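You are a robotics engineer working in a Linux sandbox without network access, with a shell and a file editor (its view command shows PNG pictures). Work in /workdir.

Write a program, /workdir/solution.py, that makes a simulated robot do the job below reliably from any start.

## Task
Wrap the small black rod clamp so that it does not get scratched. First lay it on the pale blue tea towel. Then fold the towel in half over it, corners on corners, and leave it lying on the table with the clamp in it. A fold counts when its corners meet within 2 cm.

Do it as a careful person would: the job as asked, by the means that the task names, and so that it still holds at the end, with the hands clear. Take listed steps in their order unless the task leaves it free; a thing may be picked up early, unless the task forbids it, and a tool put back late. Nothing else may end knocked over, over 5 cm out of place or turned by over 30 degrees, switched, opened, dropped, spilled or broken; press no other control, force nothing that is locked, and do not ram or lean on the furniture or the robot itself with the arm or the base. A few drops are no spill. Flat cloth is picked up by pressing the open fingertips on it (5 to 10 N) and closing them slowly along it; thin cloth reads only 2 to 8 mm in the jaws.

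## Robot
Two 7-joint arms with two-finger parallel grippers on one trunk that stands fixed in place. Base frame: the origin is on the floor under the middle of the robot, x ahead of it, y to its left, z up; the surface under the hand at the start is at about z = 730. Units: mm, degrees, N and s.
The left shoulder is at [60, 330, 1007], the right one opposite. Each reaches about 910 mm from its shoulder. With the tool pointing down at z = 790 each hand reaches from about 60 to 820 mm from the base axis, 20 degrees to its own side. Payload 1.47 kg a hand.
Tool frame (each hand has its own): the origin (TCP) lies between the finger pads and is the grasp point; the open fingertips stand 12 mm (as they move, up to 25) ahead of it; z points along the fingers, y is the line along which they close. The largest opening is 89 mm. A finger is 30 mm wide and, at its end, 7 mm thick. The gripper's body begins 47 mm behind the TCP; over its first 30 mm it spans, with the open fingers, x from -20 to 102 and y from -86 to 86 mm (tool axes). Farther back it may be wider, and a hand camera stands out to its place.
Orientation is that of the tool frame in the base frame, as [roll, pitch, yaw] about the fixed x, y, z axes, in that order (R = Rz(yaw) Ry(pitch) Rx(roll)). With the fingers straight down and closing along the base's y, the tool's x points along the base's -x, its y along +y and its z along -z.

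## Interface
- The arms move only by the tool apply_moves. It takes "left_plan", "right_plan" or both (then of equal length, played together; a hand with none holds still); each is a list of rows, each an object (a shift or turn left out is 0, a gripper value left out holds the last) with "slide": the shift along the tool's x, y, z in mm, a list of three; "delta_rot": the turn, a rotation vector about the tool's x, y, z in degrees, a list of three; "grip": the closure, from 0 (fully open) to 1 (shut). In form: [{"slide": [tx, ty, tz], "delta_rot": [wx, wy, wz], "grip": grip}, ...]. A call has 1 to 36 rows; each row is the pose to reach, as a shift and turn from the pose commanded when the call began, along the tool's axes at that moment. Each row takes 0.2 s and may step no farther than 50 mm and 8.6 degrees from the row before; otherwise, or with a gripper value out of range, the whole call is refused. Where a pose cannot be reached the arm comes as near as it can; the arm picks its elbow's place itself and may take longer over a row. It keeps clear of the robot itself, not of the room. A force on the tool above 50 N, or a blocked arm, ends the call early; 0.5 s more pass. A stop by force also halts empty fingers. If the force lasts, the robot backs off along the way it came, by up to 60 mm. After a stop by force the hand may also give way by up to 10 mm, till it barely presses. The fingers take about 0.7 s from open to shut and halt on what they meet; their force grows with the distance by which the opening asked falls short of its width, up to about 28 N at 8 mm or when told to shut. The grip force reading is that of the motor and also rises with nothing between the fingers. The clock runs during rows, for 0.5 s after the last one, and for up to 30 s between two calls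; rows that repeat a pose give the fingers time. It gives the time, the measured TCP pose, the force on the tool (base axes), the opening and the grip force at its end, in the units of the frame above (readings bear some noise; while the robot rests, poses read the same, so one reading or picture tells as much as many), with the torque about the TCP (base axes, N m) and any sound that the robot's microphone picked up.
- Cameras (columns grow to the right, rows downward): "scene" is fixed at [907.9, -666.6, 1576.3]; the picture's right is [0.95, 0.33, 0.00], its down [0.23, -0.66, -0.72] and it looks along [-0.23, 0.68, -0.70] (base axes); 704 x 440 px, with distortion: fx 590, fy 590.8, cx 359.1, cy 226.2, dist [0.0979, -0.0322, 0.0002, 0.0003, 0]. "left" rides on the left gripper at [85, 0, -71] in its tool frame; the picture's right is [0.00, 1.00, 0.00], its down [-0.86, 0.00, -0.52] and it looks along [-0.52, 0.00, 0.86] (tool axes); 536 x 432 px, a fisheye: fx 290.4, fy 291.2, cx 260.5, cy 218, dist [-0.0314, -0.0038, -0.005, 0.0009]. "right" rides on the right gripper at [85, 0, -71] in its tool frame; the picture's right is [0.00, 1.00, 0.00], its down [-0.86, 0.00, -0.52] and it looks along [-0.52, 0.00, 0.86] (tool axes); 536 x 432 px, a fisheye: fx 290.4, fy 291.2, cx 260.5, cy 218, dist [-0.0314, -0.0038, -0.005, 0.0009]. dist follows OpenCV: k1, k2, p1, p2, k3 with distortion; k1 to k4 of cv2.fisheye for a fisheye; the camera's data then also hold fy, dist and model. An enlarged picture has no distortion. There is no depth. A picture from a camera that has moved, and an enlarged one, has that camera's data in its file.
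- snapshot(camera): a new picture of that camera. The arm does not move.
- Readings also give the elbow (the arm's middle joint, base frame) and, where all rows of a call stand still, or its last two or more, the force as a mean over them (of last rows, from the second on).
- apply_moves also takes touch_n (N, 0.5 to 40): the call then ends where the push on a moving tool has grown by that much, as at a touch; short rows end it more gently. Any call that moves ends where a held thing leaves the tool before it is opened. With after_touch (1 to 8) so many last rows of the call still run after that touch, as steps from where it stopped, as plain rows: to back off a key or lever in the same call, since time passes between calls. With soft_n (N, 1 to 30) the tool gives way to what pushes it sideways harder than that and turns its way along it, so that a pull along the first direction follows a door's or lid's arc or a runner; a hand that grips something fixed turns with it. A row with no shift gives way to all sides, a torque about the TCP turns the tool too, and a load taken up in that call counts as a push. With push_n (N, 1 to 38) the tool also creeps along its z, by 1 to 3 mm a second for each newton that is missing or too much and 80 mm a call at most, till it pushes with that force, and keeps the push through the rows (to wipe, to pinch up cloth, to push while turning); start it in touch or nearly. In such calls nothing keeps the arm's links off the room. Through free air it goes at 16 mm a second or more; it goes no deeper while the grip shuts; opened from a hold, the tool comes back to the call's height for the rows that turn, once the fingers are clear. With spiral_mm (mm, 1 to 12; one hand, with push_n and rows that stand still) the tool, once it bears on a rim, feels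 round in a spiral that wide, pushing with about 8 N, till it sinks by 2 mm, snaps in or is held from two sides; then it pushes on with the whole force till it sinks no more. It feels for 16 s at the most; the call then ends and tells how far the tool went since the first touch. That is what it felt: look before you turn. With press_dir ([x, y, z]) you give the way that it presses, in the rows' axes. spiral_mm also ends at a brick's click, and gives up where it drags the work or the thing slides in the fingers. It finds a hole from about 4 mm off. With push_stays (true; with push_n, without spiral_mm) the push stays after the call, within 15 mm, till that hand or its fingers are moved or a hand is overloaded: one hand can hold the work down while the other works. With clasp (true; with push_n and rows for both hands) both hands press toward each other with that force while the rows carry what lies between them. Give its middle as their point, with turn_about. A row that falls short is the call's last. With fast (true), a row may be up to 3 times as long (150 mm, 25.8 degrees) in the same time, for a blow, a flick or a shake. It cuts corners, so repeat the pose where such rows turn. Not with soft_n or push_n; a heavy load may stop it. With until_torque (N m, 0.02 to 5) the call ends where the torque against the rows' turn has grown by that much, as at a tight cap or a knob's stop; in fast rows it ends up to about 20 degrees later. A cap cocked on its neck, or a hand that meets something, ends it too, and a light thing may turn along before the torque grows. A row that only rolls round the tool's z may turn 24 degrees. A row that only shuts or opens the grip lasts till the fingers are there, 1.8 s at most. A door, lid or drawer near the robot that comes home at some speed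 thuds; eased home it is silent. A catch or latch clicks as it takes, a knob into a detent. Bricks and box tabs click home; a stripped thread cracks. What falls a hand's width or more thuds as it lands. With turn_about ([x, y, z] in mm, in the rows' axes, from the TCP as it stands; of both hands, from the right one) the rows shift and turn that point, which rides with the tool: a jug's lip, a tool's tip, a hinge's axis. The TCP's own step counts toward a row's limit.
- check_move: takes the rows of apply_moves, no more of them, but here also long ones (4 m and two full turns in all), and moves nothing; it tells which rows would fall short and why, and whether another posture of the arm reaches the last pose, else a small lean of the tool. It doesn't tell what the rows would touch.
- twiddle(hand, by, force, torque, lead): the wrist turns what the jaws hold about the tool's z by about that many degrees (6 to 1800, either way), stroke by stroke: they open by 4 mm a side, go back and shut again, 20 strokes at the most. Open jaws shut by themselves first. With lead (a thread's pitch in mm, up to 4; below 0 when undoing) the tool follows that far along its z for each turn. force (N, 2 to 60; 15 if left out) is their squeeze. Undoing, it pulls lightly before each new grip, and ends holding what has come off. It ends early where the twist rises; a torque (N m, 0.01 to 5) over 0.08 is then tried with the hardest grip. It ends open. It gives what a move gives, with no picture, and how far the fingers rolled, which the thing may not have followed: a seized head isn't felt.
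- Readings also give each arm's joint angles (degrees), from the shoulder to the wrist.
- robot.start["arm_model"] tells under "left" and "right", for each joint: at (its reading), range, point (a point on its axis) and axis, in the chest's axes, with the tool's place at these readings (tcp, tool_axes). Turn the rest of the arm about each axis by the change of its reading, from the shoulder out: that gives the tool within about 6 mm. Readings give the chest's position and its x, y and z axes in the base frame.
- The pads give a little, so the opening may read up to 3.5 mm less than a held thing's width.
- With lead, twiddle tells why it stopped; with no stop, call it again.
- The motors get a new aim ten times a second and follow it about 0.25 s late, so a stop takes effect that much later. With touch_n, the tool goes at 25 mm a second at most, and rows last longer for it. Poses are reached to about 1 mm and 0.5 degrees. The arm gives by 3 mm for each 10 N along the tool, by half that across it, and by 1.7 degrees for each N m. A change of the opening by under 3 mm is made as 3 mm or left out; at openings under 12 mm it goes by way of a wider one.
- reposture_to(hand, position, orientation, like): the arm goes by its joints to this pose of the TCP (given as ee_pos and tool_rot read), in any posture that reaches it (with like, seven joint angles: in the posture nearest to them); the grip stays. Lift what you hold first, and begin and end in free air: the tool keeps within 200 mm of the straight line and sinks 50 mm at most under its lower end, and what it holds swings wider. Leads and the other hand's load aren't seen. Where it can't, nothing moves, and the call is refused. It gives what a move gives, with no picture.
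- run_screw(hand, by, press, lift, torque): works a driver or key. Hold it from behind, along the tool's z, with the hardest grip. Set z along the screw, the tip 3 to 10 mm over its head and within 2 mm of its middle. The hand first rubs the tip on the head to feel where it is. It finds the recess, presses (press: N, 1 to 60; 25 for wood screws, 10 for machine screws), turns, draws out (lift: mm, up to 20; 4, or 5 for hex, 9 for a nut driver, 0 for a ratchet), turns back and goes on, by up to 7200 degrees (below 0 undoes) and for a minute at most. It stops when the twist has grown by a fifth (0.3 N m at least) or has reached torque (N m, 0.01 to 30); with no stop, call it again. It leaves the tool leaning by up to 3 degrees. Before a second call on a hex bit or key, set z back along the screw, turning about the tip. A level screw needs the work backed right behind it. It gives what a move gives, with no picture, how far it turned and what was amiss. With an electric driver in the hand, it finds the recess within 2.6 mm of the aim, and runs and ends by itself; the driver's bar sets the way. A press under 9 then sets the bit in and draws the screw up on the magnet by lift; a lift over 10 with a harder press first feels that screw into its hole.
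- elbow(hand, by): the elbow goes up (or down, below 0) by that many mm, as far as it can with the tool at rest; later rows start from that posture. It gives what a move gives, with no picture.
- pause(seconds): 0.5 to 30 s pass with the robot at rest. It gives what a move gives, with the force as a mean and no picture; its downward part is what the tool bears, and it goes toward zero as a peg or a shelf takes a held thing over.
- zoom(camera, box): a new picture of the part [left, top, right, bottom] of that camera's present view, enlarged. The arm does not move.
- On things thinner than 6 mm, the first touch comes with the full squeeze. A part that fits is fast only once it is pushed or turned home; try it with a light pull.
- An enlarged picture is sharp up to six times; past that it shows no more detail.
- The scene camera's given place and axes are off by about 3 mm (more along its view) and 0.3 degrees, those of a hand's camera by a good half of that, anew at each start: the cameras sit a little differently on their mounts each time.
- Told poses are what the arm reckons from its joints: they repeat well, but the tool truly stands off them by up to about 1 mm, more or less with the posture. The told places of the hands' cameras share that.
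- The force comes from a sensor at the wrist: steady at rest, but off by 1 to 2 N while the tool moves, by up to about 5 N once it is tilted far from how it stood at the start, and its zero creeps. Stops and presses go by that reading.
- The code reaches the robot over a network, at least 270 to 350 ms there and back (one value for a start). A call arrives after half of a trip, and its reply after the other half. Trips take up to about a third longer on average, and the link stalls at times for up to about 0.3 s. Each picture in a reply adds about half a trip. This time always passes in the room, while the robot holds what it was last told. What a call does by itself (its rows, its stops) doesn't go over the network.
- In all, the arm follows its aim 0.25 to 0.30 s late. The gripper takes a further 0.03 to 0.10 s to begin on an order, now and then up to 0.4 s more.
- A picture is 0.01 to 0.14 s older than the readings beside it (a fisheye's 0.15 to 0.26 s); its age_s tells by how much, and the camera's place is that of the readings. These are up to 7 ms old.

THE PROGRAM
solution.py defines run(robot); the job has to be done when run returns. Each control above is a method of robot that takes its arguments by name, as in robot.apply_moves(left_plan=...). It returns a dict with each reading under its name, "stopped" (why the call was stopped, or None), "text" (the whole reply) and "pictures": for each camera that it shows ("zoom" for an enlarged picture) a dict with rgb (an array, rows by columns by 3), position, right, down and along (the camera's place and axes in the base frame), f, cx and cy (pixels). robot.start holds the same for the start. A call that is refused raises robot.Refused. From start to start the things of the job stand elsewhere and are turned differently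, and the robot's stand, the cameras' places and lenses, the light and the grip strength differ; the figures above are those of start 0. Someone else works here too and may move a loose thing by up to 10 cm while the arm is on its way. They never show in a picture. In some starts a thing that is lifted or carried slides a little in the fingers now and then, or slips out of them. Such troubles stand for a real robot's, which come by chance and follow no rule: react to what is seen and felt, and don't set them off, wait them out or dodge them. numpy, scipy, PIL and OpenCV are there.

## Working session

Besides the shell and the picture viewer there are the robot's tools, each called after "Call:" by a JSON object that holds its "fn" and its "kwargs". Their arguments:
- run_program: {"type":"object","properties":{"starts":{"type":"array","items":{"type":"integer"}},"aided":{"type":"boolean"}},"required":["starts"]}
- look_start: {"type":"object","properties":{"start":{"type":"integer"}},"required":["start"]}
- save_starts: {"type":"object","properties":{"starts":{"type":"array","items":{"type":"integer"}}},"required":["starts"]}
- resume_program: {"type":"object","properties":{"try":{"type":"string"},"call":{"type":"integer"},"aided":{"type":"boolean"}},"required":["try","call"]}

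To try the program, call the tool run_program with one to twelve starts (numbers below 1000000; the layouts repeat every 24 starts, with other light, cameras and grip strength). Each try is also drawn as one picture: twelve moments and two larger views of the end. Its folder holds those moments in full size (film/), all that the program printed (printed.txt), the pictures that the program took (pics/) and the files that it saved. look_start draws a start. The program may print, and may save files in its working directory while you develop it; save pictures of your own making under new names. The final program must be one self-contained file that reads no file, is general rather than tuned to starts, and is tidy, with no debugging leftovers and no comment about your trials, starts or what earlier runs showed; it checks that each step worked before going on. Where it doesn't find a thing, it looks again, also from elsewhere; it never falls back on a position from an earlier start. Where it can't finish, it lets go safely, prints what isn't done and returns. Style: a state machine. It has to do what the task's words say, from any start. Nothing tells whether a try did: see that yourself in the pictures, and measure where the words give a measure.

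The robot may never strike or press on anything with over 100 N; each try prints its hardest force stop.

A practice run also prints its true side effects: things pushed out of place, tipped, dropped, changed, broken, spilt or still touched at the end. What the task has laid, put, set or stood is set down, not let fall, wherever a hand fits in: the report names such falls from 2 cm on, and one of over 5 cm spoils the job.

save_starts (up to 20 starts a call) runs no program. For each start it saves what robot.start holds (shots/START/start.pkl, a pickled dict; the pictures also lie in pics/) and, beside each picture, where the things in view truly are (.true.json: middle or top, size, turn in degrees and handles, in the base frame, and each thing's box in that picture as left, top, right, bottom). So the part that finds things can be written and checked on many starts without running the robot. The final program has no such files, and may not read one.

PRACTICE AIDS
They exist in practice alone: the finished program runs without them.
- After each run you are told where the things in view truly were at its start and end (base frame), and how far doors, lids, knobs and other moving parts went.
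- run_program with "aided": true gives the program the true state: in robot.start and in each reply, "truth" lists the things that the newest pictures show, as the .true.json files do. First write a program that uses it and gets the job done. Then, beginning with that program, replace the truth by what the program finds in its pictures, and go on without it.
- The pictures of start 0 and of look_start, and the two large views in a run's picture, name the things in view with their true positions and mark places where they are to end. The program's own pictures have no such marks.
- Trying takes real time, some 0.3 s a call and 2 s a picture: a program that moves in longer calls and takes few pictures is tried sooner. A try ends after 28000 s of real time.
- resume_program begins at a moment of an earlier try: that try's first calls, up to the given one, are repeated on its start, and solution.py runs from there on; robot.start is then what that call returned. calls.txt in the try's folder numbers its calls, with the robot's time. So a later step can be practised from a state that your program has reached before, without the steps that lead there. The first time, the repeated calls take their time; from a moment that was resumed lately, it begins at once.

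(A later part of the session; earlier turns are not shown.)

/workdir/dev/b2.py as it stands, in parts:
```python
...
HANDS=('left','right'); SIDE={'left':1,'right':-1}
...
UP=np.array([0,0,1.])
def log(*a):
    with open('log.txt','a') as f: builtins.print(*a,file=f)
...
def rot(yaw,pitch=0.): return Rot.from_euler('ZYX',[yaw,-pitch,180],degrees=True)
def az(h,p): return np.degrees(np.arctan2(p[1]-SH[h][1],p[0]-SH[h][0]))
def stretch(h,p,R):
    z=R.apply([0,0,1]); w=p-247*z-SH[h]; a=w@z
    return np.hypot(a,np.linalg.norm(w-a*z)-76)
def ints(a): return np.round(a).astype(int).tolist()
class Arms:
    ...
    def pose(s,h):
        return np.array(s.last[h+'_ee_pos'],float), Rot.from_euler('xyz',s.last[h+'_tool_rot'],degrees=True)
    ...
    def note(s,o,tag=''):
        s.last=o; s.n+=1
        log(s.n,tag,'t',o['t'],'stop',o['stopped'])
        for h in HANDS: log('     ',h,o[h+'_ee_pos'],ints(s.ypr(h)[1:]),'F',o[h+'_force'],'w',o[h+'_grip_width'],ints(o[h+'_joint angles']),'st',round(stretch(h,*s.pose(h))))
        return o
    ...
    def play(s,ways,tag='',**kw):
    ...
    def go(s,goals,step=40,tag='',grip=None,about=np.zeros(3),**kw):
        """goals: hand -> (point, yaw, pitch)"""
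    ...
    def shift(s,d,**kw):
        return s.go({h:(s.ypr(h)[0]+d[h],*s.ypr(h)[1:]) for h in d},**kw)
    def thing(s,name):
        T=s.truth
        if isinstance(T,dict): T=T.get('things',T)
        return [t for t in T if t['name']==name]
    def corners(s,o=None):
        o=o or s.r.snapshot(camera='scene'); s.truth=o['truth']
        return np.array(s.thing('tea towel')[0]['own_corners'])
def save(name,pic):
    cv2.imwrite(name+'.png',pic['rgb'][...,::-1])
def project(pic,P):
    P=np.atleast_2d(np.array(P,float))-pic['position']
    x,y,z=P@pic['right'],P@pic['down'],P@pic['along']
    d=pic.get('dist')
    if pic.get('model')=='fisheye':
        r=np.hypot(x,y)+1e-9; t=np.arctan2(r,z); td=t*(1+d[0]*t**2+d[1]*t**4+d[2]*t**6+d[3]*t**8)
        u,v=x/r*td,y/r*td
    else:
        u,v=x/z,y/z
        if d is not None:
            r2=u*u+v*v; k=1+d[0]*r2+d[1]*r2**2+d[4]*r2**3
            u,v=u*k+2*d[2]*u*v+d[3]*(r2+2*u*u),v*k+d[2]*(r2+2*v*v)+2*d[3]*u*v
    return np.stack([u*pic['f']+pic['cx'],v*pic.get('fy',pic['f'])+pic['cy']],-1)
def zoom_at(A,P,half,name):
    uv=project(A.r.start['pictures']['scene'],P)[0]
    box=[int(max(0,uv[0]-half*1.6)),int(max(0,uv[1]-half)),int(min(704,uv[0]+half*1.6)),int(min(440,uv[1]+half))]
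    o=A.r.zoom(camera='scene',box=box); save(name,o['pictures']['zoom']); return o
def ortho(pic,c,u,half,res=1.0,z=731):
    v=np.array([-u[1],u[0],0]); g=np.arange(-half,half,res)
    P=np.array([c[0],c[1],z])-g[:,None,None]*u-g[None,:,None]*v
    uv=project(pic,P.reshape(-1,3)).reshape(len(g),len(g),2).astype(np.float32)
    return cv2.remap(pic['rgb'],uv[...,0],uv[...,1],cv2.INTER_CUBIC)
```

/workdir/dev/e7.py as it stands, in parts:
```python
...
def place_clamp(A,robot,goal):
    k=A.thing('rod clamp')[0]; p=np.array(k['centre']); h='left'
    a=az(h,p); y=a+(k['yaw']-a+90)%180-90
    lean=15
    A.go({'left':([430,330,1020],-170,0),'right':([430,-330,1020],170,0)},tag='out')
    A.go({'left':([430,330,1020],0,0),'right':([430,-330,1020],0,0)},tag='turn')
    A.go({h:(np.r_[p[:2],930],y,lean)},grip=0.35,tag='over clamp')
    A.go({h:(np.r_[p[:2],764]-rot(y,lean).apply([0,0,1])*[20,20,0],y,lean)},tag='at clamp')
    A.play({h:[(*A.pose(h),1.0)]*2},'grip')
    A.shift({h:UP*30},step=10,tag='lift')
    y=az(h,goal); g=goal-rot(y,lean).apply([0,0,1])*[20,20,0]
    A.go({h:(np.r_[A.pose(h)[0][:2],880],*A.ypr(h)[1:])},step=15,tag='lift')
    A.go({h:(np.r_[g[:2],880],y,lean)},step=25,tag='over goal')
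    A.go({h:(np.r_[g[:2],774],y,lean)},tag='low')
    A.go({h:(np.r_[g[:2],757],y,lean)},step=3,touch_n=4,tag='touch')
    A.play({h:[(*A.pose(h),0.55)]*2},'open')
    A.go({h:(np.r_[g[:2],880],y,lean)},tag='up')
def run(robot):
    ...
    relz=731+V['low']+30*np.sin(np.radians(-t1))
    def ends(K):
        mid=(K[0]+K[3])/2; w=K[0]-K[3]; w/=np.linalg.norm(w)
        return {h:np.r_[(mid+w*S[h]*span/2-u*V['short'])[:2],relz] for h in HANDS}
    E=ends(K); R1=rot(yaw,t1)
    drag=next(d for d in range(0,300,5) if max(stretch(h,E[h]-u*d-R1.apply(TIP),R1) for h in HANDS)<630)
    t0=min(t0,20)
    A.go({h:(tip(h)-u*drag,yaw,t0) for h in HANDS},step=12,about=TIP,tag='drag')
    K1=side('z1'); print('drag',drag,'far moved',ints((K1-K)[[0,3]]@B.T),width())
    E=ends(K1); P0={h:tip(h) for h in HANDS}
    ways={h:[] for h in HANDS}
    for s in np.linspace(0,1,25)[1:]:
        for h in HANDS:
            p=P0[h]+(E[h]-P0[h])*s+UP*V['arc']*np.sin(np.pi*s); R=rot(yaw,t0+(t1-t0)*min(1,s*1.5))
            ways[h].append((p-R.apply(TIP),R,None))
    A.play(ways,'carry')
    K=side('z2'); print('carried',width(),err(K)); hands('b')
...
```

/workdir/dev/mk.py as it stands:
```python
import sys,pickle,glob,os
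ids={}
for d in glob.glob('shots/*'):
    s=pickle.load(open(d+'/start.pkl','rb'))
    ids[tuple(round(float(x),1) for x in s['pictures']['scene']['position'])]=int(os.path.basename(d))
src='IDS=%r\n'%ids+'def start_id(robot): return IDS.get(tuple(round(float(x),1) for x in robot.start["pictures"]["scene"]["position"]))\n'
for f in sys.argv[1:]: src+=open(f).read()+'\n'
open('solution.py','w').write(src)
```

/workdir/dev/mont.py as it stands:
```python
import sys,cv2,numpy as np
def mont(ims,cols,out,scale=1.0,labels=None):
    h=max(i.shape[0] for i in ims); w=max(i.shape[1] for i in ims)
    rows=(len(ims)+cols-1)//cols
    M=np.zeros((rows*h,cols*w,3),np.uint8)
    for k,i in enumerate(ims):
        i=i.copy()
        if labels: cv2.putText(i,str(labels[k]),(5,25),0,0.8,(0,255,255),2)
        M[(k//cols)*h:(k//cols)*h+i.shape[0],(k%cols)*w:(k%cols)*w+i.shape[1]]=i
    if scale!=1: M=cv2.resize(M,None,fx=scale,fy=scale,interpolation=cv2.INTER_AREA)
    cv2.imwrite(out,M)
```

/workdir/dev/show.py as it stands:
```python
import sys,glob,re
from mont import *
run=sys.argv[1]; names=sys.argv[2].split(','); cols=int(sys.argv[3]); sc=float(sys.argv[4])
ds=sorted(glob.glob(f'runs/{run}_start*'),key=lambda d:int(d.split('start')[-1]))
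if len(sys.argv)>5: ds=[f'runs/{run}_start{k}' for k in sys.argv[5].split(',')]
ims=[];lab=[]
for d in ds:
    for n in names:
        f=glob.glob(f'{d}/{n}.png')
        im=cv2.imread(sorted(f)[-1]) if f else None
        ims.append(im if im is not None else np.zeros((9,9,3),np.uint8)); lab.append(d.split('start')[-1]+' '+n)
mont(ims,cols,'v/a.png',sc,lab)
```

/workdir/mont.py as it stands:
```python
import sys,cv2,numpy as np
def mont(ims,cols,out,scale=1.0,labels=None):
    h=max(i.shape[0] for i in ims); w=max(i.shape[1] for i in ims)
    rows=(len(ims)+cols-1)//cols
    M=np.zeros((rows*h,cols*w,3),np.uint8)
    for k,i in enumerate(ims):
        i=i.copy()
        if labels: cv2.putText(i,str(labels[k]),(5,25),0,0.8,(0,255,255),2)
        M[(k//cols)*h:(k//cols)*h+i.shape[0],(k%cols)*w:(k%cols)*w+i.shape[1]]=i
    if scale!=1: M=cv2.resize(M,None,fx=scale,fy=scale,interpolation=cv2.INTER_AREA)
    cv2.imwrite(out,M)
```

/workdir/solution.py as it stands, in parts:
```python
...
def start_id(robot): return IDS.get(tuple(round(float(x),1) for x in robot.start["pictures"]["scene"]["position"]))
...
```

```bash
cd /workdir && cat runs/011_start0/log.txt | cut -c1-170 | sed -n '1,75p'; sed -n '7,21p' runs/011_start2/log.txt | cut -c1-170 | grep -v right;  sed -n '7,21p' runs/011_start3/log.txt | cut -c1-170| grep -v right; cat runs/011_start0/calls.txt | sed -n '18,26p' | cut -c1-300
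```

```text
1 out t 2.3 stop None
      left [429.7, 330.3, 1020.1] [-170, 0] F [0.0, -0.4, -0.4] w 88.7 [-17, -22, 15, 129, 6, 72, -176] st 391
      right [430.2, -329.7, 1020.2] [170, 0] F [0.1, 0.0, 0.0] w 88.7 [68, -40, -52, 127, -30, 81, -142] st 392
2 turn t 7.8 stop None
      left [430.6, 329.6, 1020.5] [0, 0] F [0.0, 0.0, -0.1] w 88.7 [-48, -28, 39, 128, 18, 75, -16] st 394
      right [430.0, -329.8, 1020.1] [0, 0] F [-0.2, 0.0, 0.3] w 88.7 [31, -23, -26, 129, -10, 73, 10] st 393
3 over clamp t 10.7 stop None
      left [396.4, -37.0, 929.0] [-14, 15] F [0.2, 0.1, -0.3] w 58.0 [-44, -36, 87, 125, 38, 49, 9] st 400
      right [429.8, -329.7, 1020.0] [0, 0] F [0.0, -0.1, 0.0] w 88.7 [31, -24, -26, 129, -11, 73, 10] st 393
4 at clamp t 12.5 stop None
      left [392.8, -35.4, 763.1] [-14, 15] F [0.2, 0.0, -0.2] w 58.0 [-68, -41, 122, 130, 58, 27, -2] st 369
      right [429.9, -329.7, 1019.9] [0, 0] F [0.2, -0.1, 0.1] w 88.7 [31, -24, -26, 129, -11, 73, 10] st 393
5 grip t 14.2 stop None
      left [392.4, -34.8, 763.3] [-14, 15] F [-0.4, 0.4, -0.3] w 24.1 [-68, -41, 122, 130, 58, 27, -2] st 368
      right [429.8, -329.8, 1020.0] [0, 0] F [0.1, -0.1, 0.1] w 88.7 [31, -24, -26, 129, -10, 73, 10] st 393
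6 lift t 15.6 stop None
      left [391.9, -35.2, 793.3] [-14, 15] F [0.3, 0.3, -1.1] w 24.1 [-63, -38, 115, 130, 53, 30, 1] st 368
      right [429.9, -329.8, 1020.0] [0, 0] F [0.0, -0.1, 0.0] w 88.7 [31, -23, -26, 129, -10, 73, 10] st 393
7 lift t 17.7 stop None
      left [392.1, -34.9, 880.5] [-14, 15] F [0.5, -0.2, -0.8] w 24.1 [-48, -34, 95, 129, 41, 41, 8] st 380
      right [429.9, -329.7, 1020.0] [0, 0] F [-0.1, -0.1, 0.0] w 88.7 [31, -23, -26, 129, -10, 73, 10] st 393
8 over goal t 20.8 stop None
      left [651.1, -34.9, 880.6] [-32, 15] F [0.0, 0.3, -1.1] w 24.1 [-113, -51, 127, 80, 48, 55, -24] st 564
      right [429.9, -329.7, 1020.0] [0, 0] F [-0.1, 0.1, 0.1] w 88.7 [31, -24, -26, 129, -10, 73, 10] st 393
9 low t 22.3 stop None
      left [651.2, -34.1, 775.3] [-32, 15] F [-0.1, 0.2, -0.8] w 24.1 [-116, -59, 134, 81, 54, 46, -28] st 557
      right [429.8, -329.8, 1020.0] [0, 0] F [0.0, 0.1, 0.1] w 88.7 [31, -24, -26, 129, -10, 73, 10] st 393
10 touch t 24.3 stop stopped in row 6 (left hand): the force on the tool changed by as much as was asked; the commanded pose now lies on the row's line, as far along as t
      left [651.3, -34.1, 764.3] [-32, 15] F [0.5, 0.3, -0.3] w 24.1 [-116, -60, 134, 81, 55, 45, -29] st 558
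      right [429.8, -329.7, 1020.0] [0, 0] F [0.0, 0.1, 0.1] w 88.7 [31, -24, -26, 129, -10, 73, 10] st 393
11 open t 25.7 stop None
      left [651.4, -34.0, 764.4] [-31, 15] F [0.3, 0.4, -0.5] w 40.3 [-116, -60, 134, 81, 55, 45, -29] st 558
      right [429.8, -329.7, 1020.0] [0, 0] F [0.1, 0.0, 0.0] w 88.7 [31, -24, -26, 129, -10, 73, 10] st 393
12 up t 27.2 stop None
      left [651.4, -33.3, 879.3] [-32, 15] F [0.4, 0.3, -0.2] w 40.3 [-113, -52, 127, 79, 49, 56, -25] st 565
      right [429.9, -329.7, 1020.0] [0, 0] F [0.0, 0.0, 0.1] w 88.7 [31, -23, -26, 129, -10, 73, 10] st 393
13 above t 30.4 stop None
      left [433.4, 48.5, 868.4] [10, 50] F [1.0, 0.3, -0.5] w 48.4 [-40, -62, 101, 146, 53, 13, 34] st 292
      right [467.9, -192.4, 867.6] [9, 50] F [-0.4, 1.1, 0.1] w 48.4 [-73, -29, 91, 168, -20, -41, 43] st 198
14 near t 31.9 stop None
      left [433.0, 48.3, 762.6] [10, 50] F [0.9, 0.6, -0.4] w 48.4 [-56, -63, 125, 141, 61, -3, 36] st 307
      right [468.5, -193.5, 762.7] [10, 50] F [-0.3, 0.7, 0.1] w 48.4 [-101, -55, 127, 161, -7, -62, 53] st 238
15 press t 34.3 stop None
      left [433.8, 48.8, 757.5] [10, 50] F [-0.5, 0.4, 8.1] w 48.7 [-58, -63, 126, 140, 61, -4, 36] st 308
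      right [469.2, -193.2, 757.5] [10, 50] F [-1.4, -0.1, 6.6] w 48.4 [-102, -57, 128, 160, -6, -63, 54] st 242
16 close t 38.0 stop None
      left [437.8, 24.5, 759.4] [10, 50] F [1.7, -0.7, 6.4] w 2.3 [-55, -68, 123, 137, 60, 2, 39] st 329
      right [465.1, -169.6, 758.6] [9, 50] F [-0.7, 1.2, 8.5] w 2.9 [-97, -55, 129, 160, -3, -59, 54] st 244
17 lift t 41.2 stop None
      left [436.9, 25.3, 800.3] [9, 50] F [1.1, 0.5, -0.8] w 2.3 [-50, -65, 115, 140, 56, 7, 38] st 320
      right [464.4, -169.3, 799.8] [10, 50] F [-0.4, 0.7, 0.0] w 2.3 [-90, -44, 119, 164, -7, -52, 50] st 224
18 drag t 46.1 stop None
      left [278.9, -1.1, 800.7] [10, 20] F [0.6, 0.3, -0.5] w 2.3 [-27, -43, 98, 146, 46, 33, 44] st 296
      right [306.9, -196.2, 800.8] [10, 20] F [-0.3, -0.1, -0.3] w 2.3 [-88, 9, 143, 162, 118, -21, -78] st 130
19 carry t 50.5 stop None
      left [444.8, 42.7, 829.2] [9, -31] F [-0.2, -0.5, 0.0] w 2.3 [-111, -45, 126, 96, 47, 92, 10] st 511
      right [469.6, -153.4, 833.1] [10, -29] F [0.0, -0.1, -0.3] w 2.3 [8, 67, 34, 52, 159, -95, -155] st 501
20 open t 54.0 stop None
      left [441.5, 63.9, 829.8] [10, -31] F [-0.4, -0.6, -0.1] w 60.3 [-110, -43, 124, 100, 46, 91, 8] st 498
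      right [473.2, -174.1, 833.2] [10, -29] F [0.0, -0.2, 0.3] w 59.7 [4, 67, 38, 55, 155, -94, -155] st 499
21 up t 57.0 stop None
      left [441.3, 63.3, 876.7] [10, -31] F [-0.4, -0.3, 0.0] w 60.3 [-109, -39, 122, 97, 43, 95, 11] st 508
      right [471.3, -174.5, 867.8] [10, -28] F [-0.1, -0.1, 0.1] w 59.7 [13, 59, 12, 55, 176, -95, -166] st 501
22  t 59.4 stop None
      left [521.6, 47.5, 840.0] [9, 0] F [0.4, -0.1, 0.0] w 0.0 [-95, -42, 116, 107, 44, 60, 12] st 473
      right [551.8, -110.1, 840.8] [9, 0] F [-0.2, 0.1, -0.1] w 0.0 [12, 56, 30, 58, 154, -72, -151] st 471
23  t 61.6 stop None
      left [521.3, 47.2, 762.6] [10, 0] F [0.1, -0.3, -0.1] w 0.0 [-99, -49, 124, 108, 52, 53, 8] st 465
      right [551.7, -110.6, 762.0] [10, 0] F [-0.1, 0.3, 0.3] w 0.0 [10, 62, 32, 63, 148, -63, -147] st 461
24 press t 64.4 stop None
      left [521.6, 46.8, 755.9] [10, 0] F [-0.4, -0.1, 3.4] w 0.0 [-100, -50, 124, 108, 53, 52, 8] st 465
      right [551.8, -110.8, 756.0] [10, 0] F [-0.5, -0.3, 2.6] w 0.0 [10, 63, 32, 63, 148, -62, -147] st 461
25 iron t 69.1 stop None
      left [512.1, 100.8, 756.0] [10, 0] F [0.3, -4.0, 3.9] w 0.0 [-99, -46, 122, 116, 54, 50, 1] st 431
      right [560.5, -166.5, 756.3] [9, 0] F [-0.2, 2.4, 2.9] w 0.0 [2, 60, 33, 69, 147, -60, -151] st 449
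3 over clamp t 9.2 stop None
      left [346.4, 319.5, 929.4] [28, 15] F [-0.2, 0.0, -0.3] w 58.0 [-3, -48, 11, 165, 0, 50, 33] st 215
4 at clamp t 11.3 stop None
      left [344.5, 315.3, 765.4] [28, 15] F [1.4, -1.4, 5.2] w 60.4 [-31, -12, 38, 176, -15, 2, 49] st 159
5 grip t 17.5 stop None
      left [342.6, 316.2, 764.5] [28, 15] F [-0.4, 0.1, 0.9] w 26.4 [-32, -12, 38, 176, -15, 2, 49] st 158
6 lift t 18.9 stop None
      left [342.6, 316.4, 794.4] [28, 15] F [-0.2, 0.1, 0.2] w 26.4 [-11, -22, 20, 176, -5, 12, 42] st 157
7 lift t 21.1 stop None
      left [342.6, 316.0, 880.2] [28, 15] F [-0.1, -0.1, 0.0] w 26.4 [-1, -43, 11, 171, -2, 39, 37] st 184
3 over clamp t 10.1 stop None
      left [762.9, 227.3, 929.2] [-45, 15] F [-0.6, 0.0, 0.6] w 58.1 [14, 44, -14, 65, 22, 62, -49] st 604
4 at clamp t 12.2 stop None
      left [759.0, 232.2, 763.7] [-45, 15] F [-0.5, 0.2, 0.1] w 58.1 [12, 54, -10, 75, 25, 43, -54] st 582
5 grip t 14.0 stop None
      left [759.4, 232.0, 764.1] [-45, 15] F [0.0, 0.3, 0.4] w 24.0 [12, 54, -10, 75, 25, 43, -54] st 582
6 lift t 15.7 stop stopped in row 3 (left hand): the held thing left the tool; the commanded pose is now the measured one
      left [758.8, 231.7, 793.8] [-45, 15] F [-0.7, 0.1, 0.5] w 0.0 [14, 51, -12, 75, 26, 46, -54] st 581
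7 lift t 17.8 stop None
      left [758.1, 231.7, 878.9] [-45, 15] F [0.1, 0.2, -0.4] w 0.0 [14, 44, -13, 72, 23, 55, -51] st 589
18 38.8 s snapshot
19 39.2 s snapshot
20 41.2 s apply_moves
21 46.1 s apply_moves
22 46.4 s zoom
23 50.5 s apply_moves
24 50.9 s zoom
25 51.3 s snapshot
26 51.8 s snapshot
```

```bash
cd /workdir && python3 dev/show.py 011 al,bl,cl,dl,z2,ar,br,cr,dr,end 5 0.55 3
```

```text
(no output)
```

View /workdir/v/a.png

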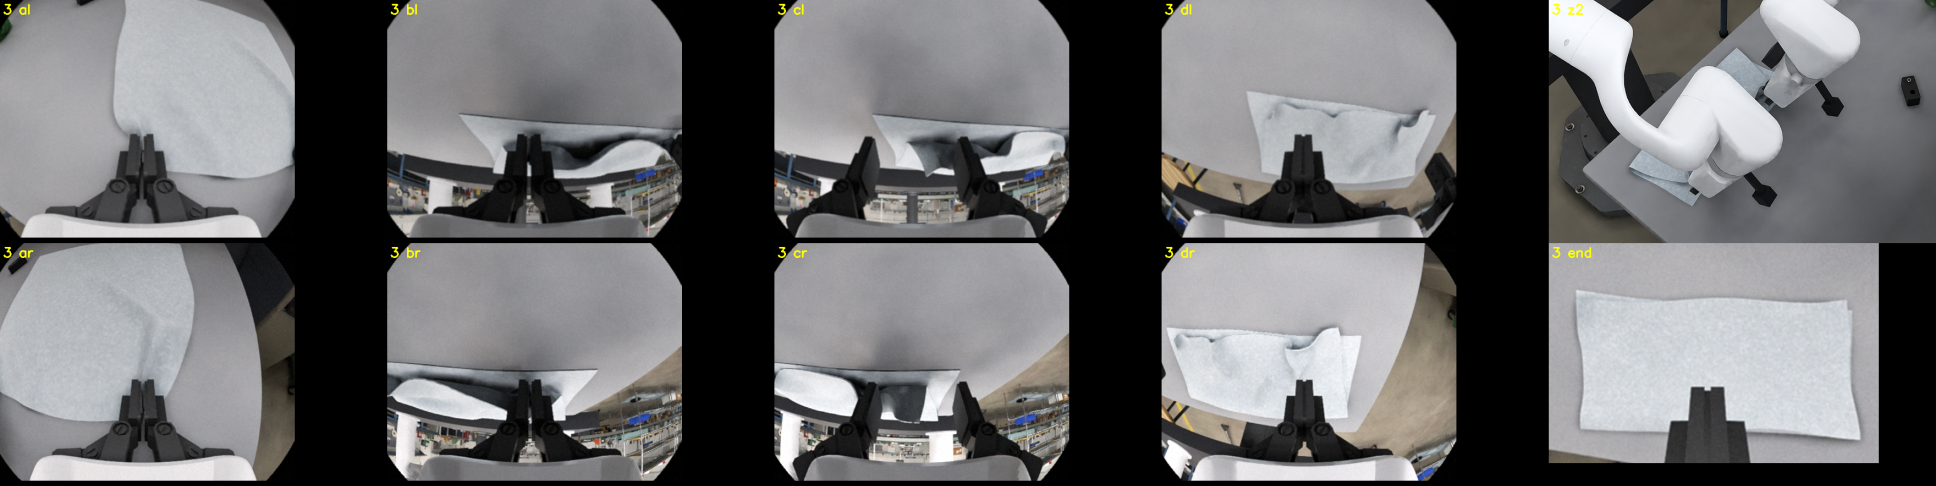

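```bash
cd /workdir && cat > dev/e8.py <<'EOF'
DEF=dict(t0=35,t1=-35,iu=7,d=6,W=48,low=6,short=27,arc=60,push=7,ow=60,lift=45,ratchet=0,wd=(0.6,0.8),spread=0,sweep=1)
def place_clamp(A,robot,goal):
    h='left'
    A.go({'left':([430,330,1020],-160,0),'right':([430,-330,1020],160,0)},tag='out')
    A.go({'left':([430,330,1020],0,0),'right':([430,-330,1020],0,0)},tag='turn')
    for tries in range(5):
        A.corners(); k=A.thing('rod clamp')
        if not k: A.truth=robot.snapshot(camera='left')['truth']; k=A.thing('rod clamp')
        k=k[0]; p=np.array(k['centre'])
        a=az(h,p); y=a+(k['yaw']-a+90)%180-90
        lean=next(l for l in (0,5,10,15,20,25) if max(stretch(h,np.r_[q[:2],830],rot(yy,l)) for q,yy in((p,y),(goal,az(h,goal))))<630)
        off=-rot(y,lean).apply([0,0,1])*[20,20,0]
        A.go({h:(np.r_[p[:2],880],y,lean)},grip=0.45,tag='over clamp')
        A.go({h:(np.r_[p[:2],759+lean*.25]+off,y,lean)},tag='at clamp')
        A.play({h:[(*A.pose(h),1.0)]*2},'grip')
        if A.shift({h:UP*25},step=8,tag='lift')['stopped']: A.shift({h:UP*100},grip=0.45); continue
        y=az(h,goal); g=goal-rot(y,lean).apply([0,0,1])*[20,20,0]
        if A.go({h:(np.r_[g[:2],790],y,lean)},step=20,tag='over goal')['stopped']: A.shift({h:UP*100},grip=0.45); continue
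        A.go({h:(np.r_[g[:2],750],y,lean)},step=4,touch_n=4,tag='touch')
        A.play({h:[(*A.pose(h),0.55)]*2},'open')
        A.go({h:(np.r_[g[:2],840],y,lean)},tag='up'); return
def run(robot):
    A=Arms(robot)
    V=dict(DEF,**VAR[start_id(robot)]); print(VAR[start_id(robot)])
    def side(tag):
        p=(A.pose('left')[0]+A.pose('right')[0])/2
        o=zoom_at(A,p+[0,0,20],55 if np.linalg.norm(p-robot.start['pictures']['scene']['position'])>1400 else 85,tag); return A.corners(o)
    def hands(tag):
        for h in HANDS:
            pic=robot.snapshot(camera=h)['pictures'][h]; save(tag+h[0],pic); pickle.dump(pic,open(tag+h[0]+'.pkl','wb'))
    C=A.corners(robot.start); c=C.mean(0)
    u=(C[0]+C[3]-C[1]-C[2]); u/=np.linalg.norm(u)
    place_clamp(A,robot,c+u*55)
    C=A.corners(); c=C.mean(0); N={'left':C[1],'right':C[2]}
    u=(C[0]+C[3]-C[1]-C[2]); u/=np.linalg.norm(u); v=np.array([-u[1],u[0],0]); yaw=np.degrees(np.arctan2(u[1],u[0]))
    B=np.stack([u,v,UP]); S=SIDE
    err=lambda K:str(ints(np.array([K[1]-K[0],K[2]-K[3]])@B.T)).replace(' ','')
    width=lambda:[A.last[h+'_grip_width'] for h in HANDS]
    W=V['W']; TIP=np.array([-15,0,24.]); t0=V['t0']; t1=V['t1']
    def tip(h,T=TIP): p,R=A.pose(h); return p+R.apply(T)
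    G={h:N[h]+u*V['iu']-v*S[h]*(V['d']+W/2) for h in HANDS}
    g0=1-W/89
    A.go({h:(G[h]+UP*90,yaw,t0) for h in HANDS},grip=g0,about=TIP,tag='above')
    A.go({h:(G[h]+UP*5,yaw,t0) for h in HANDS},about=TIP,tag='near')
    pd=[float(x) for x in A.pose('left')[1].inv().apply(-UP)]
    A.play({h:[(*A.pose(h),None)]*8 for h in HANDS},push_n=V['push'],press_dir=pd,tag='press')
    n=int(W/4)
    A.play({h:[(A.pose(h)[0]-v*S[h]*W/2*s,A.pose(h)[1],g0+(1-g0)*s) for s in list(np.linspace(0,1,n+1)[1:])+[1,1]] for h in HANDS},push_n=V['push'],press_dir=pd,tag='close')
    w0=width()
    A.shift({h:UP*20 for h in HANDS},step=7,tag='lift')
    A.go({h:(tip(h)+UP*(V['lift']-20),yaw,0) for h in HANDS},about=TIP,tag='pitch')
    K=A.corners()
    if min(width())<0.3: print('lost',w0,width()); return
    span=np.linalg.norm(tip('left')-tip('right'))+V['spread']
    relz=731+V['low']+30*np.sin(np.radians(-t1))
    def ends(K):
        mid=(K[0]+K[3])/2; w=K[0]-K[3]; w/=np.linalg.norm(w)
        return {h:np.r_[(mid+w*S[h]*span/2-u*V['short'])[:2],relz] for h in HANDS}
    E=ends(K); R1=rot(yaw,t1)
    drag=next(d for d in range(0,300,5) if max(stretch(h,E[h]-u*(d-15)-R1.apply(TIP),R1) for h in HANDS)<635)
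    A.go({h:(tip(h)-u*drag,yaw,-10) for h in HANDS},step=12,about=TIP,tag='drag')
    K1=side('z1'); log('drag',drag,'far moved',ints((K1-K)[[0,3]]@B.T),width(),K1)
    E=ends(K1); P0={h:tip(h) for h in HANDS}
    ways={h:[] for h in HANDS}
    for s in np.linspace(0,1,25)[1:]:
        for h in HANDS:
            p=P0[h]+(E[h]-P0[h])*s+UP*V['arc']*np.sin(np.pi*s); R=rot(yaw,-10+(t1+10)*min(1,s*3))
            ways[h].append((p-R.apply(TIP),R,None))
    A.play(ways,'carry')
    K=side('z2'); print('drag',drag,width(),'held',err(K)); hands('b')
    if V['ratchet']:
        MID=np.array([0,0,14.])
        A.play({h:[(*A.pose(h),1-V['ratchet']/89)] for h in HANDS},'loosen')
        A.go({h:(tip(h,MID),yaw,15) for h in HANDS},about=MID,tag='rewind')
        A.play({h:[(*A.pose(h),1)] for h in HANDS},'regrip')
        A.go({h:(tip(h,MID)+u*12,yaw,-30) for h in HANDS},about=MID,tag='again')
        print('ratchet',width(),err(A.corners()))
    A.play({h:[(A.pose(h)[0]+v*S[h]*w/2*0.7,A.pose(h)[1],1-w/89) for w in np.linspace(12,V['ow'],6)] for h in HANDS},'open')
    K=A.corners(); e0=err(K); hands('c')
    A.go({h:(A.pose(h)[0]+(u*V['wd'][0]+UP*V['wd'][1])*45,yaw,-15) for h in HANDS},step=8,tag='leave')
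    K=A.corners(); print('opened',e0,'FOLD',err(K))
    P={'left':K[0]-u*18-v*72,'right':K[3]-u*18+v*72}
    back=u*45*V['sweep']
    A.go({h:(P[h]+UP*110,yaw,0) for h in HANDS},grip=1); hands('d')
    A.go({h:(P[h]-back+UP*90,yaw,0) for h in HANDS})
    A.go({h:(P[h]-back+UP*36,yaw,0) for h in HANDS})
    A.go({h:(P[h]+UP*33,yaw,0) for h in HANDS},step=8); e0=err(A.corners())
    A.play({h:[(*A.pose(h),None)]*10 for h in HANDS},push_n=3,tag='press')
    A.shift({h:v*S[h]*57 for h in HANDS},step=3,push_n=3,tag='iron')
    A.shift({h:UP*80 for h in HANDS},step=15)
    K=A.corners(); c2=(K[0]+K[3])/2-u*60
    A.go({'left':([450,350,1000],0,0),'right':(c2+[-70,0,230],yaw,25)},grip=0,tag='away')
    pic=robot.zoom(camera='right',box=[70,40,450,340])['pictures']['zoom']; pickle.dump(pic,open('end.pkl','wb'))
    cv2.imwrite('end.png',ortho(pic,c2,u,180,0.6)[100:500,:,::-1])
    K=A.corners(); print('swept',e0,'RESULT',err(K),'bottom',ints((K-K1)[[0,3]]@B.T))
EOF
cat > dev/var.py <<'EOF'
VAR={2:dict(),4:dict(arc=100),6:dict(t1=-45,low=10),0:dict(ratchet=14),3:dict(),12:dict(low=20),14:dict(spread=-15),17:dict(ow=25,wd=(0.9,0.4))}
EOF
python3 dev/mk.py dev/b2.py dev/var.py dev/e8.py
```

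```text
(no output)
```

Call:
{"fn": "run_program", "kwargs": {"starts": [2,4,6,0,3,12,14,17], "aided": true}}

```text
start 2: the program ran to its end; ended at 81 s after 45 calls; force stops 0; side effects: none; picture: runs/012_start2/film.png
truly, at the start (base frame, mm): rod clamp middle [347.0, 319.0, 742.0], turned 28.0 degrees; tea towel middle [549.0, -51.0, 731.0], its own corners [[678.0, 129.0, 731.0], [380.0, 79.0, 731.0], [425.0, -222.0, 731.0], [723.0, -171.0, 731.0]], 100% lying open; tea table top top [665.0, 300.0, 730.0], turned -90.0 degrees; mug middle [470.0, 369.0, 777.0], turned -140.0 degrees; mug middle [650.0, 439.0, 777.0], turned -100.0 degrees; mug middle [500.0, 539.0, 777.0], turned 180.0 degrees
truly, at the end (base frame, mm): tea towel middle [485.0, -8.0, 735.0], its own corners [[517.0, 160.0, 731.0], [510.0, 147.0, 749.0], [586.0, -119.0, 734.0], [579.0, -131.0, 731.0]], 51% lying open; tea table top top [665.0, 300.0, 730.0], turned -90.0 degrees; mug middle [470.0, 369.0, 777.0], turned -140.0 degrees; mug middle [500.0, 539.0, 777.0], turned 180.0 degrees; mug middle [650.0, 439.0, 777.0], turned -100.0 degrees; flask cup middle [850.0, 400.0, 962.0], turned -90.0 degrees; vacuum flask middle [850.0, 400.0, 856.0], turned -90.0 degrees
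{}
STOP touch stopped in row 10 (left hand): the force on the tool changed by as much as was asked; the commanded pose now lies on the row's line, as far along as the tool got
SHORT lift [5, 4] [311, 209]
drag 130 [2.4, 2.4] held [[-35,-36,22],[-37,53,28]]
opened [[-23,-21,22],[-14,19,35]] FOLD [[-8,-27,17],[8,16,15]]
swept [[-11,-18,18],[7,16,16]] RESULT [[-9,-12,18],[9,11,3]] bottom [[5, 40, 0], [11, 47, 0]]

start 4: the program ran to its end; ended at 82 s after 45 calls; force stops 0; side effects: none; picture: runs/012_start4/film.png
truly, at the start (base frame, mm): rod clamp middle [352.0, 212.0, 742.0], turned 81.0 degrees; tea towel middle [549.0, -101.0, 731.0], its own corners [[678.0, 79.0, 731.0], [380.0, 29.0, 731.0], [425.0, -272.0, 731.0], [723.0, -221.0, 731.0]], 100% lying open; tea table top top [665.0, 250.0, 730.0], turned -90.0 degrees; mug middle [525.0, 280.0, 777.0], turned -140.0 degrees; mug middle [556.0, 450.0, 777.0], turned 180.0 degrees; mug middle [706.0, 350.0, 777.0], turned -100.0 degrees; flask cup middle [850.0, 350.0, 962.0], turned -90.0 degrees; vacuum flask middle [850.0, 350.0, 856.0], turned -90.0 degrees
truly, at the end (base frame, mm): rod clamp middle [389.0, 283.0, 742.0], turned 63.0 degrees; tea towel middle [506.0, -135.0, 733.0], its own corners [[536.0, 34.0, 731.0], [487.0, 15.0, 734.0], [554.0, -260.0, 753.0], [595.0, -259.0, 731.0]], 46% lying open; tea table top top [665.0, 250.0, 730.0], turned -90.0 degrees; mug middle [525.0, 280.0, 777.0], turned -140.0 degrees; mug middle [556.0, 450.0, 777.0], turned 180.0 degrees; mug middle [706.0, 350.0, 777.0], turned -100.0 degrees; flask cup middle [850.0, 350.0, 962.0], turned -90.0 degrees; vacuum flask middle [850.0, 350.0, 856.0], turned -90.0 degrees
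{'arc': 100}
STOP touch stopped in row 11 (left hand): the force on the tool changed by as much as was asked; the commanded pose now lies on the row's line, as far along as the tool got
drag 135 [2.7, 2.7] held [[-47,-67,19],[-29,56,32]]
opened [[-65,-72,6],[0,28,41]] FOLD [[-65,-72,6],[12,29,38]]
swept [[-56,-80,5],[11,29,37]] RESULT [[-51,-11,3],[-41,6,22]] bottom [[4, -19, 0], [27, -14, 0]]

start 6: the program ran to its end; ended at 80 s after 45 calls; force stops 0; side effects: none; picture: runs/012_start6/film.png
truly, at the start (base frame, mm): rod clamp middle [436.0, 205.0, 742.0], turned 155.0 degrees; tea towel middle [549.0, -1.0, 731.0], its own corners [[678.0, 179.0, 731.0], [380.0, 129.0, 731.0], [425.0, -172.0, 731.0], [723.0, -121.0, 731.0]], 100% lying open; tea table top top [665.0, 350.0, 730.0], turned -90.0 degrees; mug middle [569.0, 380.0, 777.0], turned -140.0 degrees; mug middle [599.0, 550.0, 777.0], turned 180.0 degrees; mug middle [749.0, 450.0, 777.0], turned -100.0 degrees; flask cup middle [850.0, 450.0, 962.0], turned -90.0 degrees; vacuum flask middle [850.0, 450.0, 856.0], turned -90.0 degrees
truly, at the end (base frame, mm): tea towel middle [440.0, -17.0, 735.0], its own corners [[472.0, 152.0, 731.0], [470.0, 143.0, 743.0], [548.0, -143.0, 734.0], [528.0, -146.0, 731.0]], 52% lying open; tea table top top [665.0, 350.0, 730.0], turned -90.0 degrees; mug middle [569.0, 380.0, 777.0], turned -140.0 degrees; mug middle [599.0, 550.0, 777.0], turned 180.0 degrees; mug middle [749.0, 450.0, 777.0], turned -100.0 degrees; flask cup middle [850.0, 450.0, 962.0], turned -90.0 degrees; vacuum flask middle [850.0, 450.0, 856.0], turned -90.0 degrees
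{'t1': -45, 'low': 10}
STOP touch stopped in row 9 (left hand): the force on the tool changed by as much as was asked; the commanded pose now lies on the row's line, as far along as the tool got
SHORT lift [4, 4] [269, 234]
drag 190 [2.5, 2.5] held [[-39,-36,26],[-42,51,36]]
opened [[-18,-28,17],[-29,31,46]] FOLD [[-7,-35,17],[19,28,0]]
swept [[0,-40,20],[27,26,4]] RESULT [[-3,-9,12],[20,0,3]] bottom [[9, -3, 0], [11, -3, 0]]

start 0: the program ran to its end; ended at 93 s after 50 calls; force stops 0; side effects: none; picture: runs/012_start0/film.png
truly, at the start (base frame, mm): rod clamp middle [397.0, -37.0, 742.0], turned -14.0 degrees; tea towel middle [599.0, -51.0, 731.0], its own corners [[728.0, 129.0, 731.0], [430.0, 79.0, 731.0], [475.0, -222.0, 731.0], [773.0, -171.0, 731.0]], 100% lying open; tea table top top [715.0, 300.0, 730.0], turned -90.0 degrees; mug middle [443.0, 330.0, 777.0], turned -140.0 degrees; mug middle [623.0, 400.0, 777.0], turned -100.0 degrees; flask cup middle [900.0, 400.0, 962.0], turned -90.0 degrees; vacuum flask middle [900.0, 400.0, 856.0], turned -90.0 degrees; mug middle [473.0, 500.0, 777.0], turned 180.0 degrees
truly, at the end (base frame, mm): tea towel middle [504.0, -56.0, 735.0], its own corners [[531.0, 113.0, 731.0], [544.0, 103.0, 747.0], [611.0, -184.0, 734.0], [590.0, -185.0, 731.0]], 55% lying open; tea table top top [715.0, 300.0, 730.0], turned -90.0 degrees; mug middle [443.0, 330.0, 777.0], turned -140.0 degrees; mug middle [473.0, 500.0, 777.0], turned 180.0 degrees; mug middle [623.0, 400.0, 777.0], turned -100.0 degrees
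{'ratchet': 14}
STOP touch stopped in row 10 (left hand): the force on the tool changed by as much as was asked; the commanded pose now lies on the row's line, as far along as the tool got
SHORT lift [5, 4] [340, 252]
drag 175 [2.0, 2.3] held [[-35,-37,20],[-40,51,29]]
ratchet [2.3, 0.0] [[-23,-37,30],[-32,32,45]]
opened [[-19,-28,17],[-19,30,47]] FOLD [[-5,-40,25],[27,25,3]]
swept [[4,-39,26],[27,25,3]] RESULT [[11,-12,16],[21,-3,3]] bottom [[4, 2, 0], [10, 3, 0]]

start 3: the program ran to its end; ended at 87 s after 45 calls; force stops 0; side effects: none; picture: runs/012_start3/film.png
truly, at the start (base frame, mm): rod clamp middle [763.0, 228.0, 742.0], turned 135.0 degrees; tea towel middle [649.0, -1.0, 731.0], its own corners [[778.0, 179.0, 731.0], [480.0, 129.0, 731.0], [525.0, -172.0, 731.0], [823.0, -121.0, 731.0]], 100% lying open; tea table top top [765.0, 350.0, 730.0], turned -90.0 degrees; mug middle [506.0, 380.0, 777.0], turned -140.0 degrees; mug middle [686.0, 450.0, 777.0], turned -100.0 degrees; mug middle [536.0, 550.0, 777.0], turned 180.0 degrees
truly, at the end (base frame, mm): tea towel middle [488.0, -26.0, 735.0], its own corners [[523.0, 140.0, 731.0], [513.0, 138.0, 742.0], [599.0, -139.0, 735.0], [576.0, -158.0, 731.0]], 52% lying open; tea table top top [765.0, 350.0, 730.0], turned -90.0 degrees; mug middle [506.0, 380.0, 777.0], turned -140.0 degrees; mug middle [536.0, 550.0, 777.0], turned 180.0 degrees; mug middle [686.0, 450.0, 777.0], turned -100.0 degrees
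{}
STOP touch stopped in row 10 (left hand): the force on the tool changed by as much as was asked; the commanded pose now lies on the row's line, as far along as the tool got
SHORT lift [4, 4] [338, 316]
drag 240 [2.4, 2.9] held [[-36,-39,21],[-41,55,30]]
opened [[-18,-24,24],[-7,26,37]] FOLD [[-13,-24,19],[19,30,16]]
swept [[-13,-24,19],[28,25,4]] RESULT [[-10,0,11],[26,15,4]] bottom [[6, 1, 0], [13, 3, 0]]

start 12: the program ran to its end; ended at 85 s after 45 calls; force stops 0; side effects: none; picture: runs/012_start12/film.png
truly, at the start (base frame, mm): rod clamp middle [564.0, 238.0, 742.0], turned -7.0 degrees; tea towel middle [599.0, -51.0, 731.0], its own corners [[728.0, 129.0, 731.0], [430.0, 79.0, 731.0], [475.0, -222.0, 731.0], [773.0, -171.0, 731.0]], 100% lying open; tea table top top [715.0, 300.0, 730.0], turned -90.0 degrees; mug middle [431.0, 330.0, 777.0], turned -140.0 degrees; mug middle [461.0, 500.0, 777.0], turned 180.0 degrees; mug middle [612.0, 400.0, 777.0], turned -100.0 degrees
truly, at the end (base frame, mm): rod clamp middle [608.0, 176.0, 742.0], turned -68.0 degrees; tea towel middle [504.0, -50.0, 733.0], its own corners [[523.0, 115.0, 731.0], [464.0, 99.0, 737.0], [562.0, -162.0, 746.0], [606.0, -164.0, 731.0]], 46% lying open; tea table top top [715.0, 300.0, 730.0], turned -90.0 degrees; mug middle [431.0, 330.0, 777.0], turned -140.0 degrees; mug middle [461.0, 500.0, 777.0], turned 180.0 degrees; mug middle [612.0, 400.0, 777.0], turned -100.0 degrees
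{'low': 20}
SHORT at clamp [4] [436]
SHORT grip [4] [435]
STOP touch stopped in row 10 (left hand): the force on the tool changed by as much as was asked; the commanded pose now lies on the row's line, as far along as the tool got
SHORT lift [4, 4] [340, 252]
drag 175 [2.3, 2.9] held [[-34,-39,32],[-37,53,46]]
opened [[-55,-15,4],[2,28,42]] FOLD [[-55,-15,3],[18,34,34]]
swept [[-53,-22,3],[29,36,9]] RESULT [[-61,-6,6],[-43,9,15]] bottom [[0, 13, 0], [33, 28, 0]]

start 14: the program ran to its end; ended at 84 s after 45 calls; force stops 0; side effects: none; picture: runs/012_start14/film.png
truly, at the start (base frame, mm): rod clamp middle [370.0, 155.0, 742.0], turned -110.0 degrees; tea towel middle [599.0, -51.0, 731.0], its own corners [[728.0, 129.0, 731.0], [430.0, 79.0, 731.0], [475.0, -222.0, 731.0], [773.0, -171.0, 731.0]], 100% lying open; tea table top top [715.0, 300.0, 730.0], turned -90.0 degrees; mug middle [562.0, 330.0, 777.0], turned -140.0 degrees
truly, at the end (base frame, mm): tea towel middle [497.0, -61.0, 735.0], its own corners [[530.0, 108.0, 731.0], [549.0, 92.0, 738.0], [583.0, -198.0, 733.0], [584.0, -190.0, 731.0]], 51% lying open; tea table top top [715.0, 300.0, 730.0], turned -90.0 degrees; mug middle [562.0, 330.0, 777.0], turned -140.0 degrees; mug middle [592.0, 500.0, 777.0], turned 180.0 degrees; mug middle [743.0, 400.0, 777.0], turned -100.0 degrees
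{'spread': -15}
STOP touch stopped in row 9 (left hand): the force on the tool changed by as much as was asked; the commanded pose now lies on the row's line, as far along as the tool got
SHORT lift [3, 4] [338, 251]
drag 180 [1.9, 1.9] held [[-51,-52,25],[-40,64,28]]
opened [[-46,-53,26],[-12,54,38]] FOLD [[-46,-52,27],[7,39,7]]
swept [[18,-54,18],[10,38,7]] RESULT [[16,-19,7],[-2,-8,2]] bottom [[12, -3, 0], [9, -1, 0]]

start 17: the program ran to its end; ended at 83 s after 45 calls; force stops 0; side effects: none; picture: runs/012_start17/film.png
truly, at the start (base frame, mm): rod clamp middle [441.0, 254.0, 742.0], turned 114.0 degrees; tea towel middle [599.0, -51.0, 731.0], its own corners [[728.0, 129.0, 731.0], [430.0, 79.0, 731.0], [475.0, -222.0, 731.0], [773.0, -171.0, 731.0]], 100% lying open; tea table top top [715.0, 300.0, 730.0], turned -90.0 degrees; mug middle [520.0, 447.0, 777.0], turned -140.0 degrees; water cooler cold paddle middle [835.0, -595.0, 801.0], turned to -0.0 degrees (shut 0.0, open 22.0)
truly, at the end (base frame, mm): rod clamp middle [476.0, -62.0, 743.0], turned 148.0 degrees; tea towel middle [445.0, -74.0, 732.0], its own corners [[542.0, 105.0, 731.0], [455.0, 53.0, 744.0], [421.0, -232.0, 736.0], [586.0, -187.0, 731.0]], 71% lying open; tea table top top [715.0, 300.0, 730.0], turned -90.0 degrees; mug middle [520.0, 447.0, 777.0], turned -140.0 degrees; mug middle [550.0, 617.0, 777.0], turned 180.0 degrees; mug middle [700.0, 517.0, 777.0], turned -100.0 degrees
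truly, parts that move: water cooler cold paddle turns from 0 (shut) to 22 (open) degrees: -0 at the start, -0 to -0 on the way, -0 at the end
{'ow': 25, 'wd': (0.9, 0.4)}
STOP touch stopped in row 10 (left hand): the force on the tool changed by as much as was asked; the commanded pose now lies on the row's line, as far along as the tool got
SHORT lift [4, 4] [338, 251]
SHORT carry [147, 152] [610, 620]
drag 165 [2.3, 2.0] held [[-168,-39,84],[-171,50,102]]
opened [[-97,-33,13],[-169,-4,5]] FOLD [[-97,-33,13],[-169,-4,5]]
swept [[-97,-33,13],[-169,-4,5]] RESULT [[-94,-37,13],[-170,-17,5]] bottom [[2, 3, 0], [10, 11, 0]]
```

```bash
cd /workdir && python3 dev/show.py 012 dl,dr,end 6 0.55 2,6,0,3,14,12; grep -A2 -E "^[0-9]+ (above|near|close|pitch|drag|carry)" runs/012_start17/log.txt | cut -c1-150;  grep -A2 -E "^[0-9]+ (above|near|close|pitch|drag|carry)" runs/012_start2/log.txt | cut -c1-150
```

```text
11 above t 30.1 stop None
      left [440.0, 50.4, 849.4] [10, 35] F [0.1, -0.7, -0.5] w 48.4 [80, 5, -38, 140, -63, 27, 108] st 315
      right [475.5, -191.4, 849.7] [9, 35] F [-0.1, -0.2, 0.0] w 47.6 [-148, 0, 157, 145, -111, -1, 110] st 235
12 near t 31.7 stop None
      left [440.7, 51.1, 763.2] [10, 35] F [-0.1, -0.2, -0.4] w 48.4 [80, 24, -41, 137, -74, 14, 126] st 320
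      right [475.1, -191.8, 764.3] [9, 35] F [-0.3, 0.1, 0.0] w 47.6 [-156, -15, 173, 138, -156, 8, 163] st 250
--
14 close t 38.4 stop None
      left [445.6, 27.0, 760.2] [10, 35] F [-0.8, 1.0, 7.6] w 2.3 [79, 26, -37, 133, -69, 14, 123] st 341
      right [472.9, -168.3, 760.8] [10, 35] F [0.5, -1.1, 7.6] w 6.1 [-151, -16, 171, 137, -149, 9, 160] st 257
--
16 pitch t 42.0 stop None
      left [460.8, 29.5, 797.7] [10, 0] F [0.5, 0.2, 0.1] w 2.3 [38, 20, -2, 121, 1, 39, 46] st 427
      right [487.4, -165.3, 797.2] [9, 0] F [-0.1, -0.1, 0.2] w 2.0 [-126, -49, 127, 96, -135, -59, 157] st 384
17 drag t 46.3 stop None
      left [302.0, 2.5, 793.8] [10, -10] F [0.3, 0.1, 0.4] w 2.3 [43, 9, 7, 137, 12, 39, 50] st 354
      right [329.1, -192.2, 795.4] [10, -10] F [0.4, 0.1, -0.3] w 2.0 [-108, -35, 119, 126, -140, -54, 155] st 272
--
18 carry t 50.1 stop None
      left [417.6, 24.9, 834.3] [10, -35] F [0.1, 0.3, 1.5] w 2.3 [28, 30, 3, 100, 21, 79, 31] st 507
      right [437.1, -171.7, 834.1] [10, -35] F [-0.1, -0.1, -0.1] w 2.0 [-149, -62, 154, 64, -157, -95, 175] st 491
11 above t 29.6 stop None
      left [389.3, 50.5, 850.0] [10, 35] F [0.1, 0.6, 0.2] w 48.4 [42, -2, 7, 146, -64, 32, 113] st 285
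      right [425.0, -191.5, 849.4] [9, 35] F [0.2, -0.3, -0.1] w 48.0 [-36, -18, 50, 167, -43, -14, 53] st 190
12 near t 31.1 stop None
      left [391.7, 50.2, 764.2] [10, 35] F [-0.3, 0.3, 0.0] w 48.4 [42, 14, 6, 142, -85, 30, 135] st 291
      right [427.2, -191.5, 764.2] [10, 35] F [0.4, -0.1, 0.3] w 48.0 [-94, -35, 116, 165, -26, -40, 51] st 208
--
14 close t 37.2 stop None
      left [396.6, 25.0, 760.0] [10, 35] F [-0.2, 1.0, 7.4] w 2.4 [43, 18, 7, 138, -83, 32, 135] st 314
      right [423.9, -167.9, 760.0] [10, 35] F [0.2, -0.8, 7.2] w 2.4 [-91, -36, 118, 164, -22, -38, 53] st 216
--
16 pitch t 40.6 stop None
      left [411.4, 29.9, 796.5] [10, 0] F [0.4, 0.3, 0.2] w 2.4 [18, 16, 22, 130, -10, 36, 58] st 388
      right [439.0, -164.6, 798.1] [10, 0] F [0.1, -0.1, -0.1] w 2.4 [-126, -8, 150, 141, 8, 32, 8] st 338
17 drag t 44.2 stop None
      left [287.5, 8.8, 793.6] [10, -10] F [0.0, 0.2, 0.3] w 2.4 [20, 8, 31, 140, 7, 38, 54] st 341
      right [314.5, -186.2, 794.5] [10, -10] F [-0.2, -0.4, -0.1] w 2.4 [-119, 8, 146, 156, -3, 41, 20] st 263
--
18 carry t 50.3 stop None
      left [527.6, 66.0, 765.3] [9, -35] F [-0.3, 0.0, 0.7] w 2.4 [10, 54, 18, 74, 4, 84, 33] st 587
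      right [565.4, -126.4, 765.7] [9, -35] F [0.1, -0.1, 0.1] w 2.4 [-145, -66, 148, 55, 30, 102, -3] st 622
```

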